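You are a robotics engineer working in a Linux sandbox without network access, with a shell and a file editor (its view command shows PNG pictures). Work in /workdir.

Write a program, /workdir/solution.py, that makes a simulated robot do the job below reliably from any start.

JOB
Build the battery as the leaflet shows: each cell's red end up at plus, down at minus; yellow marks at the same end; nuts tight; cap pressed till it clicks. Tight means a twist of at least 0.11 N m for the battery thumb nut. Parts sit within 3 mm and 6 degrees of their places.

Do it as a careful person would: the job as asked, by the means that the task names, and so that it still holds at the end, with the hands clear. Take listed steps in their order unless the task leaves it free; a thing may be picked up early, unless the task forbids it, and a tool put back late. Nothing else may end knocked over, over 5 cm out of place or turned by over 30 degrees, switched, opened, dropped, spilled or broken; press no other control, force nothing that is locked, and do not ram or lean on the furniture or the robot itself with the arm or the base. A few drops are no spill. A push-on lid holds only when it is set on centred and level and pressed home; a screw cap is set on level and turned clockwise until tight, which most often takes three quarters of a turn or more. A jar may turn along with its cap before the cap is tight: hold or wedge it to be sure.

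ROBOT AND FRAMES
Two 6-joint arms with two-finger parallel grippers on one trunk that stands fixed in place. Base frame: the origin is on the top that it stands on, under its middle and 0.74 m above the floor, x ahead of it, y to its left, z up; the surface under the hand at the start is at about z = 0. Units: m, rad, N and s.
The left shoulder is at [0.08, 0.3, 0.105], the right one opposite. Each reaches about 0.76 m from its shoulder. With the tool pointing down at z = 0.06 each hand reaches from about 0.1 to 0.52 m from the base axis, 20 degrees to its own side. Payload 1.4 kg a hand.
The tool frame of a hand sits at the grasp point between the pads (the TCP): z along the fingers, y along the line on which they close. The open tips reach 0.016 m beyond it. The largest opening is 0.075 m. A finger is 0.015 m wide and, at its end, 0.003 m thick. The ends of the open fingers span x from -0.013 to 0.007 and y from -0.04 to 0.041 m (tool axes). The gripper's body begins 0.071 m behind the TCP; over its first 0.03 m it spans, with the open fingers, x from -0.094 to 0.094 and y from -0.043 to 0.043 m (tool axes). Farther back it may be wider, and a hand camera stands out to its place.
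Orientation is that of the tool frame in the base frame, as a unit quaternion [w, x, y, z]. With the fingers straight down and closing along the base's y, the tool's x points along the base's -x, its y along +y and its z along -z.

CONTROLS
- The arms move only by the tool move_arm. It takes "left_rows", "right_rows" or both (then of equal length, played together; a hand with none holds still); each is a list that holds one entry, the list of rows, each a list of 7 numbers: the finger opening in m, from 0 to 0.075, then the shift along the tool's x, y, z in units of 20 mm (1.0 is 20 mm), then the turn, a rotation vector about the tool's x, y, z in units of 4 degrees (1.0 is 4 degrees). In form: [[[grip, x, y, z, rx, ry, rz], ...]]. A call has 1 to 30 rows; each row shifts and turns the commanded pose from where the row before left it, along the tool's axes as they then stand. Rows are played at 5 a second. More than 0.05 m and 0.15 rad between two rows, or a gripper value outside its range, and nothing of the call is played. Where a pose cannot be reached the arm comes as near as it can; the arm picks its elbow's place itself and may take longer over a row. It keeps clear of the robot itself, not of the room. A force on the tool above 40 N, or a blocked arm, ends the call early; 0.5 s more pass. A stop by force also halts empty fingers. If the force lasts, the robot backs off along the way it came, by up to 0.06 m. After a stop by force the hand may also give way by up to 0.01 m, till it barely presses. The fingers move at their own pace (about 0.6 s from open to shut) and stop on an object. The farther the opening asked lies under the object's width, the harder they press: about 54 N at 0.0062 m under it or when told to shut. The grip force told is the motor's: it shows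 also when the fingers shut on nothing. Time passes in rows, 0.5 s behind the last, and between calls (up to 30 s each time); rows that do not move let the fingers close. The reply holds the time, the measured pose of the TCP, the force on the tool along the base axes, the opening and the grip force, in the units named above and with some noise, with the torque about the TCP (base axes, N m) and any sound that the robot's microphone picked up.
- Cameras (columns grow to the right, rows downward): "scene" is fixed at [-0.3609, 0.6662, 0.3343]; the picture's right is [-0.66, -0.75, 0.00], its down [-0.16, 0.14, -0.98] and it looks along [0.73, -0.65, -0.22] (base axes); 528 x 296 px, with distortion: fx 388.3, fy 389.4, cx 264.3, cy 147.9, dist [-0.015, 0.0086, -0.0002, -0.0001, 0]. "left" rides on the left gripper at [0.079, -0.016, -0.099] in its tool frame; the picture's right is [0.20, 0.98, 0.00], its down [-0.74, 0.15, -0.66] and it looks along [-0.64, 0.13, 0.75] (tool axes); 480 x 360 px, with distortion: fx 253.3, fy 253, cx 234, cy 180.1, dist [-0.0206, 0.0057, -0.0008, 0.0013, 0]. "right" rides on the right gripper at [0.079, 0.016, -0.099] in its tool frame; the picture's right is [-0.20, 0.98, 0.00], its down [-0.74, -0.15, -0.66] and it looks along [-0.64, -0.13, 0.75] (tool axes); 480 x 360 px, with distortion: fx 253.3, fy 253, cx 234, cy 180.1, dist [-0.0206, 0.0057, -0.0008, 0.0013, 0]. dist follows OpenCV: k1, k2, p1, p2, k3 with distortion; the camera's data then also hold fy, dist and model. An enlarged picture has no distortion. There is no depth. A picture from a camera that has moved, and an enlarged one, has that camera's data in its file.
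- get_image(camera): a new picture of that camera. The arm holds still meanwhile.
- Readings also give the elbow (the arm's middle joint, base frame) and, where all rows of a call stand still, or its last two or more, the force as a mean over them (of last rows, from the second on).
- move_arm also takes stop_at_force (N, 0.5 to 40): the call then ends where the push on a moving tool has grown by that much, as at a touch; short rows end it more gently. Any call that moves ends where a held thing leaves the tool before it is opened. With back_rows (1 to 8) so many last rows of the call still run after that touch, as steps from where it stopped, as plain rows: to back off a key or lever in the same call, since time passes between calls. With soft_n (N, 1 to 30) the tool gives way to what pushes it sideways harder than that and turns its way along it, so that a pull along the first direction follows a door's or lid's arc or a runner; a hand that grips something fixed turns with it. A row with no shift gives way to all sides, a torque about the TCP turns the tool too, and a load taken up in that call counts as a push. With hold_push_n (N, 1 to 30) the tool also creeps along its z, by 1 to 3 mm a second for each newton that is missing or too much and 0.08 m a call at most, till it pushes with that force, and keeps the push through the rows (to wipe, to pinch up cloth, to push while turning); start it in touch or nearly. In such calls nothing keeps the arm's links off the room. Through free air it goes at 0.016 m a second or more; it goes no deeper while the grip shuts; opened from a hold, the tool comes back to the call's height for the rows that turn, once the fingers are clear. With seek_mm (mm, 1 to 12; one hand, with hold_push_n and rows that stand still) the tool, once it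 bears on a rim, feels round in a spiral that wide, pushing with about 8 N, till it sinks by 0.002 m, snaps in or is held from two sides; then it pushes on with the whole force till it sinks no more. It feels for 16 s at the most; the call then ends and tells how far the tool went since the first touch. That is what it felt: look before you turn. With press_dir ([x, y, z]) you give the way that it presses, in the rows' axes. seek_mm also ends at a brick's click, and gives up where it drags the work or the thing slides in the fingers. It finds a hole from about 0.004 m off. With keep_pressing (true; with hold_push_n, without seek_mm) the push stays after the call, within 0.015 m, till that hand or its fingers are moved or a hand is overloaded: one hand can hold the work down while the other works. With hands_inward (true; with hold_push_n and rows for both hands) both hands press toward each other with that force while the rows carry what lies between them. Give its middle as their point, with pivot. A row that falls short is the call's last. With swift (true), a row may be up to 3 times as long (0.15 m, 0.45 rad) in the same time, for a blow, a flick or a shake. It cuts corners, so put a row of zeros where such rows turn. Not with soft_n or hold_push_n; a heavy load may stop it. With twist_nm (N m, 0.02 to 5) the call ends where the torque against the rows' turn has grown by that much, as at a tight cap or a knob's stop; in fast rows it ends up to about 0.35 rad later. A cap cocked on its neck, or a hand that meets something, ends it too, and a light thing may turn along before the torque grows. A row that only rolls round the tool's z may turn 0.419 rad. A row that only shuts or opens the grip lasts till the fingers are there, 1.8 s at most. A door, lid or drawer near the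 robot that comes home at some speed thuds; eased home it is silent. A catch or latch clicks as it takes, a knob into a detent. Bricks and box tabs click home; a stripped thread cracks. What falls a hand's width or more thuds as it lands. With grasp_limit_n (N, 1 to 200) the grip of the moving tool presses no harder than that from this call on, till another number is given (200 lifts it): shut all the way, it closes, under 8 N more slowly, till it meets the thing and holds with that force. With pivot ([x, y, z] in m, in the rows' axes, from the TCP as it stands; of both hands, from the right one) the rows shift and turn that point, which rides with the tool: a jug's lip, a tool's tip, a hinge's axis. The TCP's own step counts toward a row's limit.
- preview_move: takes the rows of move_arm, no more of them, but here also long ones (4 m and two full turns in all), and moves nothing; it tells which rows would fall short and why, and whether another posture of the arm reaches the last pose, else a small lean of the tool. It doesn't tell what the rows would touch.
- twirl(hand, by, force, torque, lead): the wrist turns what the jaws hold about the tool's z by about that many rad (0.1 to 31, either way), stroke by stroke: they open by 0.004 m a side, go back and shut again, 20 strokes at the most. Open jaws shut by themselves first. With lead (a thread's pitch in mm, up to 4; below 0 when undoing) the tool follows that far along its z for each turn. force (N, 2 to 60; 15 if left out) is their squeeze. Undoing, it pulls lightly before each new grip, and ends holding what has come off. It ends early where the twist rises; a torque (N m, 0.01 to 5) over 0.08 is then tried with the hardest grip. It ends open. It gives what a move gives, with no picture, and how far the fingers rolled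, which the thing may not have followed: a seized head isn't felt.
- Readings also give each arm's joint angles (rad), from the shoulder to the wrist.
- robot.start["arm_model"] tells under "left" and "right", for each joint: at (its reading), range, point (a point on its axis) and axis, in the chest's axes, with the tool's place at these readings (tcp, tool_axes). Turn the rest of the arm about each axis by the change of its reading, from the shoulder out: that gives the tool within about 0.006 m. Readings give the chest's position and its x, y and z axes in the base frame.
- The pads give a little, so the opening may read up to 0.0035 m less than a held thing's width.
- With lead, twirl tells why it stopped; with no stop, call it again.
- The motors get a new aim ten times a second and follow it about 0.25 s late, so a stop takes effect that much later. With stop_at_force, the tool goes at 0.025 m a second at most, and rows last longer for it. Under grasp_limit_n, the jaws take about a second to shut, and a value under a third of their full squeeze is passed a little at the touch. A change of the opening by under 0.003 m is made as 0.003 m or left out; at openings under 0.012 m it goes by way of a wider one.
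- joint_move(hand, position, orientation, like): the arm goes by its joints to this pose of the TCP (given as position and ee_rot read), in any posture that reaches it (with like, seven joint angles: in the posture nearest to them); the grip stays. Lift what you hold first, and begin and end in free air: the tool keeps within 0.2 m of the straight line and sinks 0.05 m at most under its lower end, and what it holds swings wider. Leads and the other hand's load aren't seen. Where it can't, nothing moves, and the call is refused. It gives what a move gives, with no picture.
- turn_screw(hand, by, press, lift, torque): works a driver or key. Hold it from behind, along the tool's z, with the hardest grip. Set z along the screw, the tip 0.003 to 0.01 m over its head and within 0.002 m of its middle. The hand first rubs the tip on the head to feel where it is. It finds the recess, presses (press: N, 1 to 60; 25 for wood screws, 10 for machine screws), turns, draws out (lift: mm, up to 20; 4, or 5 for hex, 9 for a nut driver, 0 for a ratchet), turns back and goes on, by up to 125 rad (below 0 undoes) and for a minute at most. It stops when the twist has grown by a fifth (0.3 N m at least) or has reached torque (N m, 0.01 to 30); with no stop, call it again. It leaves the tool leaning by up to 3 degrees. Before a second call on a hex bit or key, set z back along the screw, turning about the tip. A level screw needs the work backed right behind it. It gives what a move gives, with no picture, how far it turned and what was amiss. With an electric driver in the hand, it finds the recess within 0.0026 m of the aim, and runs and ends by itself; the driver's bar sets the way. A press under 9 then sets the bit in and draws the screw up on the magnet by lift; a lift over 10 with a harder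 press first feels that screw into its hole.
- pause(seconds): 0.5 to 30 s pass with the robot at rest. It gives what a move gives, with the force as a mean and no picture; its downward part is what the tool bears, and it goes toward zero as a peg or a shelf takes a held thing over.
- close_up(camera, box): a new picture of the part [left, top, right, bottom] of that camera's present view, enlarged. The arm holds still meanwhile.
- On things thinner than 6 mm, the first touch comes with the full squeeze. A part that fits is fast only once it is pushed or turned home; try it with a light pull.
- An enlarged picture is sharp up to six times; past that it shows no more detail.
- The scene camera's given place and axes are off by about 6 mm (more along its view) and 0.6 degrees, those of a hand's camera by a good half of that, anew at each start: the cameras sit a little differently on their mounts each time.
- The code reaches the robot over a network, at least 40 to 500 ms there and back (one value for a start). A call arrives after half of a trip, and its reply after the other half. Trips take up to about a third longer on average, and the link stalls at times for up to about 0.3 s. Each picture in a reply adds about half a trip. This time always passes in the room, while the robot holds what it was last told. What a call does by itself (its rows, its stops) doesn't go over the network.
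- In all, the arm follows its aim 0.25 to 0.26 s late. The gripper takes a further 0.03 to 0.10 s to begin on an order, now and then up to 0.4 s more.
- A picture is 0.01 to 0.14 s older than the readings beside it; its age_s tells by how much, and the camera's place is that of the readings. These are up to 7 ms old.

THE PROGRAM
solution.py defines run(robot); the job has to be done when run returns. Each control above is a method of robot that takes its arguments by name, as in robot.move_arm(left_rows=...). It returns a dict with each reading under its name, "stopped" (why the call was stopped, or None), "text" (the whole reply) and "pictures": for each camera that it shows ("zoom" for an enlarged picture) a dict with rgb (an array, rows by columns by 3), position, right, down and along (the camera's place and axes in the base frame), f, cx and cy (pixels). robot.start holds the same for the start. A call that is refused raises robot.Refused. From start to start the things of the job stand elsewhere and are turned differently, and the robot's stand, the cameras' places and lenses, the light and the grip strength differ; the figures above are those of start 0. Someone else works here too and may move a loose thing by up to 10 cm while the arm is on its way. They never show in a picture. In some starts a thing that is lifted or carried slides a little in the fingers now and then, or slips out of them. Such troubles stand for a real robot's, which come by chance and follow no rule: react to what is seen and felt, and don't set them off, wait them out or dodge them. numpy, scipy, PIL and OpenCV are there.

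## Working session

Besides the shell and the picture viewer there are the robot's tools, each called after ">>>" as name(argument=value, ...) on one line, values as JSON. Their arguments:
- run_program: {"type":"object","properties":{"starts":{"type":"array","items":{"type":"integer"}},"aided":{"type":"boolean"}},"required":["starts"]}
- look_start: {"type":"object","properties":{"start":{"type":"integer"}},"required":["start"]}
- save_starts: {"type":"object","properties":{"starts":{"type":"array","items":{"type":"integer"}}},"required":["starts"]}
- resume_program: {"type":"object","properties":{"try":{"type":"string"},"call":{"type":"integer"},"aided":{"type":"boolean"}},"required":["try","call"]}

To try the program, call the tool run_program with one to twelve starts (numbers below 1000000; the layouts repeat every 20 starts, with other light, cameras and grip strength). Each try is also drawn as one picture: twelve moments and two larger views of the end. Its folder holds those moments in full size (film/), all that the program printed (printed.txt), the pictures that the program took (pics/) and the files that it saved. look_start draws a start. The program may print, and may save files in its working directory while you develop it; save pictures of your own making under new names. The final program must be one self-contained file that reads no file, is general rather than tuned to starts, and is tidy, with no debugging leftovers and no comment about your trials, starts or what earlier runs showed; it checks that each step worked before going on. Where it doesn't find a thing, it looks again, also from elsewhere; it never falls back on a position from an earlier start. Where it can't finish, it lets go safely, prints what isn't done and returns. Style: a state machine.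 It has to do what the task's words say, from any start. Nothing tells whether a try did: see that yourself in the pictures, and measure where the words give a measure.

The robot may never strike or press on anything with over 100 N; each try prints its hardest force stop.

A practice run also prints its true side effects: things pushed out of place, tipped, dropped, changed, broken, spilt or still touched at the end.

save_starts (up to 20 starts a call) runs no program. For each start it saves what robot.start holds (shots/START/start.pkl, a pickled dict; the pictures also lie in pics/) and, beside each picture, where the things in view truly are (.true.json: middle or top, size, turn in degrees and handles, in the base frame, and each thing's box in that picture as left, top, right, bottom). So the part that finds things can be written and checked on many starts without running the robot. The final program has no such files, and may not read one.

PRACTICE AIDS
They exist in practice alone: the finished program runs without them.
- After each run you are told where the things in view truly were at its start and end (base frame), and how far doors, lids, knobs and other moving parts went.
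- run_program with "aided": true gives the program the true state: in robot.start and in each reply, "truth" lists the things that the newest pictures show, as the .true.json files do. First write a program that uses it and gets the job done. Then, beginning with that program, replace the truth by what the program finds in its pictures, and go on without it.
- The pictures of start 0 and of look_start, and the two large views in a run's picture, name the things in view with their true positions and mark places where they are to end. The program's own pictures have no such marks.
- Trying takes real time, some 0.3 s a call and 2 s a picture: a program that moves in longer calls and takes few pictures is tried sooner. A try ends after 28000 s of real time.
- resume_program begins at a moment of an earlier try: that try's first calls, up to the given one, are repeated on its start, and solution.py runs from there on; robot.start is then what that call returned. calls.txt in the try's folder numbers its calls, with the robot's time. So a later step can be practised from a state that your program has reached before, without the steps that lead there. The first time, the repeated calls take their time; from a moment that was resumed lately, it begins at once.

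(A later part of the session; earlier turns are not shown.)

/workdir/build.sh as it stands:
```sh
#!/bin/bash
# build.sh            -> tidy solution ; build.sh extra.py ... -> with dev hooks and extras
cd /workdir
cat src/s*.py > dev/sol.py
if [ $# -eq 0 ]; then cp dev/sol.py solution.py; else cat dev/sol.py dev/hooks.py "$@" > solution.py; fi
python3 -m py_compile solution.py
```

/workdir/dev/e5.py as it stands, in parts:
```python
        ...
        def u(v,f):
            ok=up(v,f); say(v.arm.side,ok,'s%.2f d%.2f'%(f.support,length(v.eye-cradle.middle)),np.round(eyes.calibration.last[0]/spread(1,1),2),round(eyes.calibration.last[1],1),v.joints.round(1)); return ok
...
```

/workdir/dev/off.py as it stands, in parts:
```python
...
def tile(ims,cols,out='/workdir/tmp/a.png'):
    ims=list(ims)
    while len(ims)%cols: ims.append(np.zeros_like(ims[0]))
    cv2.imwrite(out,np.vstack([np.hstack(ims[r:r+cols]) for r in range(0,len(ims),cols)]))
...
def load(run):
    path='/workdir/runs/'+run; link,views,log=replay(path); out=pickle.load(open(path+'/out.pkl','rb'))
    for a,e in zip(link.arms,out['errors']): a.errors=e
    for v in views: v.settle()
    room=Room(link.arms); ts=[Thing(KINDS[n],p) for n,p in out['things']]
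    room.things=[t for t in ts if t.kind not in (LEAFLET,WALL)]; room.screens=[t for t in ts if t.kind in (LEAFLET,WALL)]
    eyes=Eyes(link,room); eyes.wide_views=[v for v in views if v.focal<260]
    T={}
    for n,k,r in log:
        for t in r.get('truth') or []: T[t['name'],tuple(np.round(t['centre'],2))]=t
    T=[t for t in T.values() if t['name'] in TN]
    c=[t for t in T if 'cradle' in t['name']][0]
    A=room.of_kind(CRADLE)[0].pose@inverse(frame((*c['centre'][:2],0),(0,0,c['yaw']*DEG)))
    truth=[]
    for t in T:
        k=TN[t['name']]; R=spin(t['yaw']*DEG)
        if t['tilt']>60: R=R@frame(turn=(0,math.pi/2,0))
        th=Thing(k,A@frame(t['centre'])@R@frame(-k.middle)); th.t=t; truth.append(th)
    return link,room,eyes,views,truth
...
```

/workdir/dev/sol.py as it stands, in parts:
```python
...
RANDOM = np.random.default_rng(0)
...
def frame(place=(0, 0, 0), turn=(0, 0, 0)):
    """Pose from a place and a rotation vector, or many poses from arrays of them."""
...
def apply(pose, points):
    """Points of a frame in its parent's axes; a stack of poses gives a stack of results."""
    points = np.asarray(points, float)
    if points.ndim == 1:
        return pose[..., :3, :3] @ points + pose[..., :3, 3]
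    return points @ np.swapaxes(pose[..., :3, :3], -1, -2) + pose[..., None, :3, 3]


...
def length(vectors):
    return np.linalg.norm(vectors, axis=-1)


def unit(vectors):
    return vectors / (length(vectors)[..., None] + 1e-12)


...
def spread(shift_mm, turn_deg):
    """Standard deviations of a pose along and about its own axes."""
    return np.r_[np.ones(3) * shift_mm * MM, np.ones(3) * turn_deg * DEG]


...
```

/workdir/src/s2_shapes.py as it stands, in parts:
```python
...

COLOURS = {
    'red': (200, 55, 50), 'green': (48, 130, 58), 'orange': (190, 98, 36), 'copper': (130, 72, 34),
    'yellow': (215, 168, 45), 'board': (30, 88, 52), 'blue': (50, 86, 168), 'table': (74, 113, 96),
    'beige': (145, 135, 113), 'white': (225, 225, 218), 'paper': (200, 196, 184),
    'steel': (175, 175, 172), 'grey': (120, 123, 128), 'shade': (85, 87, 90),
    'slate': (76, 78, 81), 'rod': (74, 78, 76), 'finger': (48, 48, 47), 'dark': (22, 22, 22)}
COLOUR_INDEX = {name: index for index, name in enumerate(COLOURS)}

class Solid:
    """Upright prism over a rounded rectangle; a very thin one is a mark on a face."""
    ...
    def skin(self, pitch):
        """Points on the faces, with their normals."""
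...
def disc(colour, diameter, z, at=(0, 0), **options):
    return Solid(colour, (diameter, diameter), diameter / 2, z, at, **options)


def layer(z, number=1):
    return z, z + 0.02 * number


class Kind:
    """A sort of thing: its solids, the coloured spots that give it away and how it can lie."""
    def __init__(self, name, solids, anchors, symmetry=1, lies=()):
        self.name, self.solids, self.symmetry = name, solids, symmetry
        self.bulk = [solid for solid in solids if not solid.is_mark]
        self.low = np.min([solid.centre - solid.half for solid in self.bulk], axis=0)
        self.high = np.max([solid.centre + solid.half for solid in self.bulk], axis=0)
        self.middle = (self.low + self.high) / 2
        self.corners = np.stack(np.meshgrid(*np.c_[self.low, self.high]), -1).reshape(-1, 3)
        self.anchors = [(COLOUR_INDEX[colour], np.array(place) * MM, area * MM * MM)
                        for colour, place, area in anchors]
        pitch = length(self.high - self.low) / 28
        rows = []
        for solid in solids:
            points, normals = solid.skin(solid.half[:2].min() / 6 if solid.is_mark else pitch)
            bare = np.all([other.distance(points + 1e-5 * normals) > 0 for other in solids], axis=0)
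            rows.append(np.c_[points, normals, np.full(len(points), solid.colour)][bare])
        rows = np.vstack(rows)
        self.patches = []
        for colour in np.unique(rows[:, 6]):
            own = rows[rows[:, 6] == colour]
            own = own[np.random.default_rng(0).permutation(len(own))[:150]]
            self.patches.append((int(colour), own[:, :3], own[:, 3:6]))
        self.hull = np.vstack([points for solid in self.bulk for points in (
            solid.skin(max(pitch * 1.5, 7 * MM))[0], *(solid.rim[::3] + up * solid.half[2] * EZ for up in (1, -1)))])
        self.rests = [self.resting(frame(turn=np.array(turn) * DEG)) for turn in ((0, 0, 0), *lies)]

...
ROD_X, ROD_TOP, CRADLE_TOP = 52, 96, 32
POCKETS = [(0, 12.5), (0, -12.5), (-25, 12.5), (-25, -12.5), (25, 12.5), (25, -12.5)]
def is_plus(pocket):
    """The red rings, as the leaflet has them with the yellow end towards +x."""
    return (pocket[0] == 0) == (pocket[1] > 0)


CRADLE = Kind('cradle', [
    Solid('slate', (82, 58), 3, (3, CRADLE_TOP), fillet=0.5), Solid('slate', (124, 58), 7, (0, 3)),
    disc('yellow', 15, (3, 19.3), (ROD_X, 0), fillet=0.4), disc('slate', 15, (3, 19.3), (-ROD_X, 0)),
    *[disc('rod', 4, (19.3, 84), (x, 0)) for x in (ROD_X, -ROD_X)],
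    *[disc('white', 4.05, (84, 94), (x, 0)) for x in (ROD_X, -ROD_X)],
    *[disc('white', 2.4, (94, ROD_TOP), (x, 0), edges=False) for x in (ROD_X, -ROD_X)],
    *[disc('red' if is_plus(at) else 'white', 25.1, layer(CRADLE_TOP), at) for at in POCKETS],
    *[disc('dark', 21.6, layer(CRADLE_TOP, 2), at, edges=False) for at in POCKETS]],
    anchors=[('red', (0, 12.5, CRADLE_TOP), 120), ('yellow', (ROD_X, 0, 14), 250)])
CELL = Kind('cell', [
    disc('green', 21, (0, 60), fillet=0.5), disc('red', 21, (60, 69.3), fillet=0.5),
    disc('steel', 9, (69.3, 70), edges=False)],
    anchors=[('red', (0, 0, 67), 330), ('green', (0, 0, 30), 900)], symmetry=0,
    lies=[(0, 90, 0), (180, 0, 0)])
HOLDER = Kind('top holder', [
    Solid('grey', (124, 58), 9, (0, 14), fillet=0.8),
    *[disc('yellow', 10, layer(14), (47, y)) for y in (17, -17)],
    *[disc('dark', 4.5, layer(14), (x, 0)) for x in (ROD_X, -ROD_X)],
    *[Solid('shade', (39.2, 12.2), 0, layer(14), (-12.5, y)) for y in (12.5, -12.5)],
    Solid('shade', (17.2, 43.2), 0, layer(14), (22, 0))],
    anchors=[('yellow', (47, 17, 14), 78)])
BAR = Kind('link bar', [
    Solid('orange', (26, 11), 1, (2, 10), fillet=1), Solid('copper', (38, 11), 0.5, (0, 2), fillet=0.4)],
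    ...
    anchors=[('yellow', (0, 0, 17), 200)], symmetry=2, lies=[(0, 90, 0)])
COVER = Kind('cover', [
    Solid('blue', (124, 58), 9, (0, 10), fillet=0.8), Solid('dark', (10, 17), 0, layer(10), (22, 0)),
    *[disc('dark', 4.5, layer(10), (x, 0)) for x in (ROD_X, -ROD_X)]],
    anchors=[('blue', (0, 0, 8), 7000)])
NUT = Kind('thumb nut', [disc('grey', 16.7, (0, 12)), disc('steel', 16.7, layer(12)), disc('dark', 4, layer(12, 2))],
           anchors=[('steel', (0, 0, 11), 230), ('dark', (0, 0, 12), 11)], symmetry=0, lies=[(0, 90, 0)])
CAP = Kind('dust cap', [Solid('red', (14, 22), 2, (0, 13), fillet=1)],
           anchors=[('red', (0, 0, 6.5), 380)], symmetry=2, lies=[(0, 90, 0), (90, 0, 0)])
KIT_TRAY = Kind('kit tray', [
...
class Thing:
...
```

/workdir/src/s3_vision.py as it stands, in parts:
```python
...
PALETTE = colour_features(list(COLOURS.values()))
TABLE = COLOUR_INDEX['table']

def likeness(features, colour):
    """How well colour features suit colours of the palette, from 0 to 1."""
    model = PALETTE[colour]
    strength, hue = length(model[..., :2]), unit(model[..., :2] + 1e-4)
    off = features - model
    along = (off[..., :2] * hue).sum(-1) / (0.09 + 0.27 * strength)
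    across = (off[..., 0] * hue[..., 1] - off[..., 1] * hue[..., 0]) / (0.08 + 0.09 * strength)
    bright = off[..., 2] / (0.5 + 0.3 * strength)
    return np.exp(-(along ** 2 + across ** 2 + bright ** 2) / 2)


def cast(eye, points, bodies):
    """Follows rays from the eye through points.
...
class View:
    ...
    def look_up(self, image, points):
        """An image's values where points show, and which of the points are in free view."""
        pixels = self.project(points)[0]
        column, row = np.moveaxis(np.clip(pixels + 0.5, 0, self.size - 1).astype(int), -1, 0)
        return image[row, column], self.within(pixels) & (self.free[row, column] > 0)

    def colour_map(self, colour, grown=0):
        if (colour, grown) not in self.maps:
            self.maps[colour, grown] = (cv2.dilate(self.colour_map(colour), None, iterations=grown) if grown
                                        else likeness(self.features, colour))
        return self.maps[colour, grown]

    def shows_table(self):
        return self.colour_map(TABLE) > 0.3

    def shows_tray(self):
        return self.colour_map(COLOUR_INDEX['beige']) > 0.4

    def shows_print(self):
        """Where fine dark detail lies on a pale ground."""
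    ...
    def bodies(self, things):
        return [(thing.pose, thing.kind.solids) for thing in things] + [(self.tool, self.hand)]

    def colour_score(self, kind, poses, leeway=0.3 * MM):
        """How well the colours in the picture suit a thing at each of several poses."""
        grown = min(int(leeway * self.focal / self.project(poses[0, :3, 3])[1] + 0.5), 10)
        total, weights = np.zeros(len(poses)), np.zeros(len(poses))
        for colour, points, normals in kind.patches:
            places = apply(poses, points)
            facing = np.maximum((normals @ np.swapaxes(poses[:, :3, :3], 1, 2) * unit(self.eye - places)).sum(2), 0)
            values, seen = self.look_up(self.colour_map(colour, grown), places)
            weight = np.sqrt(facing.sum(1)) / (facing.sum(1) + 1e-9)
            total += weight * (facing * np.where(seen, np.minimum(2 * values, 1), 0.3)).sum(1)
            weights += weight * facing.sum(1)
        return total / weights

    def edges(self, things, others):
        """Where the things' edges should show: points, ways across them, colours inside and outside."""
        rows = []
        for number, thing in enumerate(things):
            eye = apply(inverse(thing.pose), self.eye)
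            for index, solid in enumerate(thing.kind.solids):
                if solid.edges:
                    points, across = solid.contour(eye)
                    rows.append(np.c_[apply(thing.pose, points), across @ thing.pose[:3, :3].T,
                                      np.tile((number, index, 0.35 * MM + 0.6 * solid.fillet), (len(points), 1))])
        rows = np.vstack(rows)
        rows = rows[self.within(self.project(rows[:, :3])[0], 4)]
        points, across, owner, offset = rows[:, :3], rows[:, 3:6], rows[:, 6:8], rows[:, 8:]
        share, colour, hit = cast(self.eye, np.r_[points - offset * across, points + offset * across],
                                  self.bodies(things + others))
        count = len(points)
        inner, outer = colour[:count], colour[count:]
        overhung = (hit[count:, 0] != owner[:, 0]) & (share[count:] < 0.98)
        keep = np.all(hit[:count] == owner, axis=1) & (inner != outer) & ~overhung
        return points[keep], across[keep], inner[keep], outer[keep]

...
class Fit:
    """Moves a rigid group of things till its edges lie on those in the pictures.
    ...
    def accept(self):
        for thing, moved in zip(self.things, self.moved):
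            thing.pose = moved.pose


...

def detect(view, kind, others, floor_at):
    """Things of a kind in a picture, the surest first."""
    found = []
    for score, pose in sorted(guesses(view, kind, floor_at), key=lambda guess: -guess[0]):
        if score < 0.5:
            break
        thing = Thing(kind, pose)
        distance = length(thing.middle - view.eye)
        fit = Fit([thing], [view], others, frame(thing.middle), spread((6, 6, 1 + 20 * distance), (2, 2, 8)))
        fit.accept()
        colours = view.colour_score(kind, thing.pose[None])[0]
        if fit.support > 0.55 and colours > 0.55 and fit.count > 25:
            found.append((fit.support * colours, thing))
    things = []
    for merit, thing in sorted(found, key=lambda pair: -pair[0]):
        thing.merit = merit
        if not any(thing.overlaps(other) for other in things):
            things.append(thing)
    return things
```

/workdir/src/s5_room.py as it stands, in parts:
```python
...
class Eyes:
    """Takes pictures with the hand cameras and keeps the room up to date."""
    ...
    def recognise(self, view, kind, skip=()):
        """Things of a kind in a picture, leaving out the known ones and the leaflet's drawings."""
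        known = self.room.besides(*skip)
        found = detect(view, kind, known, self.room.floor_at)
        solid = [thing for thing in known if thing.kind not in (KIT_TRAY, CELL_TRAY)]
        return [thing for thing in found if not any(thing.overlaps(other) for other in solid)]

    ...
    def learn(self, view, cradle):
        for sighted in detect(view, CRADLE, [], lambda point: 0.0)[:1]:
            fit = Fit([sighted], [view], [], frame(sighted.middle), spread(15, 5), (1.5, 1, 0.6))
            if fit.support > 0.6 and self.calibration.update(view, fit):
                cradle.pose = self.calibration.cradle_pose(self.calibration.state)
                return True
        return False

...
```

```bash
cd /workdir && python3 - <<'EOF'
s=open('src/s2_shapes.py').read()
a=s.index("CRADLE = Kind("); b=s.index("BAR = Kind(")
s=s[:a]+'''CRADLE = Kind('cradle', [
    Solid('slate', (81.8, 58), 5, (3, CRADLE_TOP), fillet=0.6), Solid('slate', (124, 58), 8, (0, 3), fillet=0.3),
    disc('yellow', 14, (3, 19.6), (ROD_X, 0), fillet=0.4), disc('slate', 14, (3, 19.6), (-ROD_X, 0)),
    *[disc('rod', 4, (19.6, 84.4), (x, 0)) for x in (ROD_X, -ROD_X)],
    *[disc('white', 4.05, (84.4, 95), (x, 0)) for x in (ROD_X, -ROD_X)],
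    *[disc('white', 2.4, (95, ROD_TOP), (x, 0), edges=False) for x in (ROD_X, -ROD_X)],
    *[disc('red' if is_plus(at) else 'white', 25.2, layer(CRADLE_TOP), at) for at in POCKETS],
    *[disc('dark', 21.6, layer(CRADLE_TOP, 2), at, edges=False) for at in POCKETS]],
    anchors=[('red', (0, 12.5, CRADLE_TOP), 120), ('yellow', (ROD_X, 0, 14), 250)])
CELL = Kind('cell', [
    disc('green', 21.05, (0, 58), fillet=0.2), disc('red', 21.05, (58, 70), fillet=0.6),
    disc('steel', 8, layer(70), edges=False)],
    anchors=[('red', (0, 0, 66), 400), ('green', (0, 0, 30), 900)], symmetry=0,
    lies=[(0, 90, 0), (180, 0, 0)])
HOLDER = Kind('top holder', [
    Solid('grey', (124, 58), 8.2, (0, 14), fillet=0.6),
    *[disc('yellow', 10, layer(14), (47, y)) for y in (17, -17)],
    *[disc('dark', 4.6, layer(14), (x, 0)) for x in (ROD_X, -ROD_X)],
    *[Solid('shade', (39.4, 12.4), 0, layer(14), (-12.5, y)) for y in (12.5, -12.5)],
    Solid('shade', (17.4, 43.4), 0, layer(14), (22, 0))],
    anchors=[('yellow', (47, 17, 14), 78)])
'''+s[b:]
a=s.index("COVER = Kind("); b=s.index("CAP = Kind(")
s=s[:a]+'''COVER = Kind('cover', [
    Solid('blue', (124, 58), 8.2, (0, 10), fillet=0.8), Solid('shade', (10.4, 18.4), 0, layer(10), (22, 0)),
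    *[disc('navy', 4.7, layer(10), (x, 0)) for x in (ROD_X, -ROD_X)]],
    anchors=[('blue', (0, 0, 8), 7000)])
NUT = Kind('thumb nut', [
    disc('mirror', 17, (0, 12), edges=False), disc('steel', 17.4, layer(12)), disc('dark', 3.8, layer(12, 2))],
    anchors=[('steel', (0, 0, 11), 230), ('dark', (0, 0, 12), 11)], symmetry=0, lies=[(0, 90, 0)])
'''+s[b:]
s=s.replace("'slate': (76, 78, 81),","'navy': (20, 30, 60), 'mirror': (115, 120, 108), 'slate': (76, 78, 81),")
open('src/s2_shapes.py','w').write(s)
EOF
./build.sh dev/e5.py; cat > tmp/p1.py <<'EOF'
import sys,os; sys.path.insert(0,'/workdir/dev')
from off import *
D={}
for run in ('009_start5','009_start19','009_start9','009_start16'):
    link,room,eyes,views,truth=load(run)
    for v in views[-19:]:
        for t in truth:
            k=t.kind
            if t.t['tilt']<3 and v.look_up(v.free,apply(t.pose,k.corners))[1].mean()>.4 and v.focal/length(t.middle-v.eye)>1300:
                oth=[u for u in truth if u is not t]; u=Thing(k,t.pose)
                f=Fit([u],[v],oth,frame(t.middle),spread((9,9,.3),(.2,.2,8)),windows=(10,6,4,2.5,1.5,1,.6)); f.accept()
                if f.support>.6 and f.count>30:
                    for c,p,n in k.patches:
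                        P=apply(u.pose,p); sh,col,own=cast(v.eye,P,v.bodies([u]+oth)); val,seen=v.look_up(v.features,P)
                        ok=seen&(col==c)&(own[:,0]==0)&(np.abs(sh-1)<.01)
                        if ok.sum()>3: D.setdefault((list(COLOURS)[c],k.name),[]).append(val[ok])
for (c,k),L in sorted(D.items()):
    X=np.vstack(L); m=np.median(X,0); q=np.percentile(X,[10,90],axis=0)
    lg=m[2]+np.array([2*m[0]+m[1],m[1]-m[0],-m[0]-2*m[1]])/3
    print('%-7s%-15s%3d'%(c,k,len(L)),(np.exp(lg)-8).round().astype(int),m.round(2),q[0].round(2),q[1].round(2),'like %.2f'%np.median(likeness(X,COLOUR_INDEX[c])))
EOF
python3 tmp/p1.py
```

```text
beige  cell tray       12 [125 118 103] [0.05 0.13 4.81] [0.02 0.1  4.21] [0.07 0.19 5.12] like 0.83
beige  kit tray         6 [150 143 125] [0.04 0.13 4.99] [0.02 0.11 4.4 ] [0.07 0.15 5.17] like 0.85
blue   cover           17 [ 64 104 192] [-0.44 -0.58  4.76] [-0.49 -0.61  4.51] [-0.21 -0.43  4.85] like 0.93
board  terminal block  10 [63 86 64] [-0.28  0.27  4.36] [-0.52  0.17  3.97] [-0.05  0.37  4.65] like 0.14
copper link bar        18 [121  77  47] [0.41 0.44 4.44] [0.19 0.2  3.93] [0.7  0.67 4.99] like 0.49
dark   cradle           3 [41 41 43] [-0.   -0.05  3.9 ] [-0.05 -0.09  3.04] [0.6  0.01 4.35] like 0.29
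dark   thumb nut       18 [57 57 56] [0.01 0.02 4.17] [-0.02 -0.01  3.61] [0.05 0.08 4.82] like 0.26
dark   top holder      20 [49 52 56] [-0.05 -0.05  4.1 ] [-0.08 -0.07  3.23] [-0.02 -0.02  4.64] like 0.23
green  cell            91 [ 83 112  77] [-0.28  0.35  4.58] [-0.67  0.21  4.19] [-0.07  0.52  4.95] like 0.16
grey   top holder      20 [132 138 145] [-0.04 -0.04  4.99] [-0.06 -0.05  4.58] [-0.01  0.01  5.15] like 0.89
mirror thumb nut       19 [110 106  93] [0.03 0.12 4.71] [-0.33  0.07  4.11] [0.07 0.14 4.94] like 0.56
navy   cover           17 [25 45 93] [-0.48 -0.66  4.02] [-0.63 -0.81  3.37] [-0.37 -0.57  4.51] like 0.38
orange link bar        18 [210 118  63] [0.55 0.58 4.83] [0.36 0.31 4.25] [0.62 0.74 5.05] like 0.53
red    cell            88 [202  68  63] [1.01 0.07 4.65] [0.25 0.01 4.3 ] [1.16 0.15 5.01] like 0.86
red    cradle           3 [184  82  82] [0.76 0.   4.75] [ 0.61 -0.02  4.57] [0.92 0.03 4.91] like 0.51
red    dust cap        10 [182  67  61] [0.93 0.09 4.6 ] [0.44 0.06 4.22] [1.14 0.12 4.78] like 0.77
rod    cradle           3 [77 93 82] [-0.16  0.11  4.52] [-0.35  0.02  4.35] [0.12 0.44 4.74] like 0.11
shade  cover           16 [52 51 53] [ 0.02 -0.04  4.09] [-0.34 -0.54  3.25] [0.07 0.1  4.55] like 0.10
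shade  top holder      19 [ 92  97 102] [-0.05 -0.05  4.65] [-0.07 -0.06  4.18] [-0.01  0.01  4.96] like 0.82
slate  cradle           3 [85 88 93] [-0.04 -0.05  4.57] [-0.08 -0.07  4.08] [0.03 0.03 4.85] like 0.78
steel  cell            75 [157 155 155] [ 0.01 -0.    5.1 ] [-0.02 -0.02  4.85] [0.08 0.02 5.38] like 0.86
steel  terminal block  10 [108 114 102] [-0.05  0.11  4.75] [-0.24  0.02  4.27] [0.01 0.34 5.22] like 0.23
steel  thumb nut       19 [167 169 168] [-0.01  0.    5.17] [-0.03 -0.01  5.02] [0.02 0.02 5.29] like 0.96
white  cradle           3 [233 234 237] [-0.   -0.01  5.49] [-0.02 -0.03  5.1 ] [0.05 0.03 5.58] like 0.84
yellow cradle           3 [164 135  48] [0.19 0.94 4.71] [0.12 0.44 4.29] [0.21 1.18 4.94] like 0.81
yellow terminal block  10 [166 129  54] [0.24 0.79 4.74] [0.12 0.54 4.35] [0.31 1.12 5.08] like 0.54
yellow top holder      16 [236 198  69] [0.17 0.99 5.06] [0.12 0.5  4.9 ] [0.19 1.14 5.17] like 0.84
```

```bash
cd /workdir && python3 - <<'EOF'
s=open('src/s2_shapes.py').read()
a=s.index("COLOURS = {"); b=s.index("COLOUR_INDEX")
s=s[:a]+'''COLOURS = {
    'table': (74, 113, 96), 'beige': (140, 133, 115), 'red': (198, 66, 60), 'green': (70, 118, 70),
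    'orange': (208, 112, 56), 'copper': (128, 76, 42), 'yellow': (205, 165, 54), 'board': (54, 88, 60),
    'blue': (60, 100, 186), 'navy': (25, 45, 90), 'white': (230, 231, 232), 'paper': (200, 196, 184),
    'steel': (165, 166, 165), 'mirror': (108, 108, 95), 'grey': (126, 131, 137), 'shade': (90, 94, 99),
    'slate': (82, 84, 88), 'rod': (76, 88, 80), 'finger': (56, 56, 56), 'dark': (38, 38, 39)}
'''+s[b:]
s=s.replace("anchors=[('red', (0, 0, 66), 400), ('green', (0, 0, 30), 900)]","anchors=[('red', (0, 0, 66), 400)]")
s=s.replace("Solid('shade', (10.4, 18.4)","Solid('dark', (10.4, 18.4)")
s=s.replace("""            own = own[np.random.default_rng(0).permutation(len(own))[:150]]
            self.patches.append((int(colour), own[:, :3], own[:, 3:6]))
""","""            weight = own[:, 7].sum() ** 0.3
            own = own[RANDOM.permutation(len(own))[:120]]
            self.patches.append((int(colour), own[:, :3], own[:, 3:6], weight))
""")
s=s.replace("""            points, normals = solid.skin(solid.half[:2].min() / 6 if solid.is_mark else pitch)
""","""            step = solid.half[:2].min() / 6 if solid.is_mark else pitch
            points, normals = solid.skin(step)
""")
s=s.replace("np.full(len(points), solid.colour)][bare])","np.tile((solid.colour, step ** 2), (len(points), 1))][bare])")
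open('src/s2_shapes.py','w').write(s)
s=open('src/s3_vision.py').read()
s=s.replace("(0.09 + 0.27 * strength)","(0.08 + 0.33 * strength)").replace("(0.08 + 0.09 * strength)","(0.07 + 0.09 * strength)")
s=s.replace("TABLE = COLOUR_INDEX['table']","TABLE, BEIGE = COLOUR_INDEX['table'], COLOUR_INDEX['beige']").replace("self.colour_map(COLOUR_INDEX['beige'])","self.colour_map(BEIGE)")
a=s.index("    def colour_map("); b=s.index("    def shows_table")
s=s[:a]+'''    def colour_map(self, colour, grown=0):
        """Where a colour shows rather than the table or a tray, with its patches grown by some pixels."""
        if (colour, grown) not in self.maps:
            if grown:
                image = cv2.dilate(self.colour_map(colour), None, iterations=grown)
            else:
                image = likeness(self.features, colour)
                if colour not in (TABLE, BEIGE, COLOUR_INDEX['mirror'], COLOUR_INDEX['rod']):
                    image *= np.minimum(image / (self.colour_map(TABLE) + self.colour_map(BEIGE) + 1e-3), 1)
            self.maps[colour, grown] = image
        return self.maps[colour, grown]

'''+s[b:]
a=s.index("        for colour, points, normals in kind.patches:"); b=s.index("    def edges(")
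s=s[:a]+'''        for colour, points, normals, weight in kind.patches:
            places = apply(poses, points)
            facing = np.maximum((normals @ np.swapaxes(poses[:, :3, :3], 1, 2) * unit(self.eye - places)).sum(2), 0)
            values, seen = self.look_up(self.colour_map(colour, grown), places)
            weight = weight * (facing.mean(1) + 1e-9) ** -0.7
            total += weight * (facing * np.where(seen, np.minimum(2.5 * values, 1), 0.35)).mean(1)
            weights += weight * facing.mean(1)
        return total / weights

'''+s[b:]
s=s.replace("def detect(view, kind, others, floor_at):","def detect(view, kind, others, floor_at, doubt):")
s=s.replace("""        distance = length(thing.middle - view.eye)
        fit = Fit([thing], [view], others, frame(thing.middle), spread((6, 6, 1 + 20 * distance), (2, 2, 8)))
""","""        spreads = spread((6, 6, 0.5), (0.7, 0.7, 8)) + doubt * np.array([0, 0, 0.15, 0.7, 0.7, 0])
        fit = Fit([thing], [view], others, frame(thing.middle), spreads)
""")
open('src/s3_vision.py','w').write(s)
s=open('src/s5_room.py').read()
s=s.replace("found = detect(view, kind, known, self.room.floor_at)","found = detect(view, kind, known, self.room.floor_at, self.room.doubt)")
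s=s.replace("detect(view, CRADLE, [], lambda point: 0.0)","detect(view, CRADLE, [], lambda point: 0.0, 0.05)")
open('src/s5_room.py','w').write(s)
s=open('dev/off.py').read()
s=s.replace("    eyes=Eyes(link,room); eyes.wide","    room.doubt=.005; eyes=Eyes(link,room); eyes.wide")
open('dev/off.py','w').write(s)
EOF
./build.sh dev/e5.py; python3 tmp/v8.py 009_start5 009_start9 > tmp/o1.txt & python3 tmp/v8.py 009_start16 009_start19 > tmp/o2.txt; wait; cat tmp/o1.txt tmp/o2.txt | grep -v "FP.*cap.* 0\.[0-6]" | cut -c1-300
```

```text
009_start5 [('kit tray', array([ 5., -3.]), 3), ('cell tray', array([2., 2.]), 3)]
  FP 44 thumb nut [ 0.212 -0.159  0.012] 0.59 92
  FP 46 thumb nut [ 0.209 -0.136  0.013] 0.61 89
   top holder 44:0.72 46:0.94 50:0.87
   cover 44:0.82 55:0.66
   link bar 44:0.85 47:0.97 48:0.95 50:0.85 57:0.80 60:0.58
   terminal block 44:0.80 47:0.80 48:0.91 50:0.76
   cell 45:0.58 45:0.82 45:0.83 45:0.89 45:0.86 49:0.84 49:0.71 49:0.78 49:0.73 51:0.85 51:0.62 51:0.79 52:0.67 53:0.79 54:0.79 56:0.89 61:0.85 61:0.66
   thumb nut 47:1.00 47:0.54 48:1.00 48:0.50 59:0.80 59:0.55
   dust cap 48:0.99 59:1.00
  time 12.550872564315796
009_start9 [('kit tray', array([ 4., -2.]), 2), ('cell tray', array([2., 4.]), -3)]
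  FP 45 cell [0.255 0.249 0.014] 0.31 89
  FP 52 cell [0.347 0.302 0.015] 0.42 90
   cell 44:0.78 44:0.74 44:0.89 45:0.49 45:0.59 45:0.87 47:0.70 47:0.84 47:0.78 47:0.78 47:0.84 48:0.76 48:0.66 48:0.85 48:0.80 49:0.87 49:0.83 50:0.87 50:0.55 52:0.76 52:0.85 55:0.90 55:0.85 56:0.77 56:0.78 56:0.53 57:0.73 57:0.85 57:0.69 57:0.79 60:0.88 62:0.76
   top holder 46:0.93 53:0.93
   link bar 46:0.54 53:0.86 54:0.87 58:0.41 59:0.51
   terminal block 46:0.60 53:0.86 54:0.75
   thumb nut 46:1.00 46:1.00 53:0.90 53:0.92 54:1.00 58:0.61 59:0.80 61:0.95
   cover 51:0.84 53:0.58
   dust cap 53:0.95 54:0.96
  time 11.628786563873291
009_start16 [('kit tray', array([ 8., -3.]), 2), ('cell tray', array([ 2., -1.]), 2)]
  FP 47 thumb nut [ 0.133 -0.081  0.01 ] 0.42 0
  FP 53 cell [0.155 0.005 0.016] 0.37 92
  FP 56 cell [ 0.209 -0.016  0.014] 0.5 90
  FP 56 cell [ 0.158 -0.117  0.011] 0.43 90
   top holder 46:0.97 48:0.84 49:0.93 52:0.92 54:0.68 57:0.70
   cover 46:0.56 49:0.91 51:0.87 52:0.80
   link bar 46:0.78 48:0.87 52:0.98 54:0.70 57:0.84
   terminal block 46:0.69 48:0.80 49:0.89 57:0.64
   thumb nut 46:0.73 46:0.65 48:0.85 49:0.91 51:0.93 51:0.76
   cell 47:0.87 47:0.89 47:0.87 47:0.86 53:0.88 53:0.56 56:0.84 56:0.87 60:0.71 60:0.77 60:0.65 63:0.73 64:0.64 64:0.80
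   dust cap 49:0.96 52:0.61 62:1.00
  time 11.06566333770752
009_start19 [('kit tray', array([5., 1.]), 1), ('cell tray', array([-1.,  2.]), -2)]
  FP 51 thumb nut [0.268 0.054 0.01 ] 0.44 1
  FP 54 thumb nut [ 0.208 -0.012  0.012] 0.56 89
  FP 56 thumb nut [ 0.198 -0.062  0.013] 0.58 88
  FP 56 thumb nut [0.202 0.001 0.012] 0.56 90
  FP 56 thumb nut [ 0.201 -0.029  0.013] 0.52 89
  FP 61 thumb nut [0.222 0.467 0.012] 0.53 90
  FP 61 thumb nut [0.228 0.426 0.012] 0.51 89
   top holder 46:0.91 54:0.93 56:0.86 57:0.88
   link bar 46:0.88 51:0.90 64:0.88
   terminal block 46:0.62
   dust cap 46:0.98 49:1.00 55:1.00 59:0.90
   thumb nut 46:0.84 46:0.84 51:1.00 55:0.77 64:0.93
   cell 47:0.69 47:0.71 47:0.85 47:0.65 47:0.63 50:0.69 50:0.80 50:0.73 52:0.53 53:0.83 58:0.57 58:0.86 60:0.70 60:0.64 61:0.82 62:0.86 62:0.91
   cover 48:0.77 49:0.77 51:0.56
  time 10.710216283798218
```

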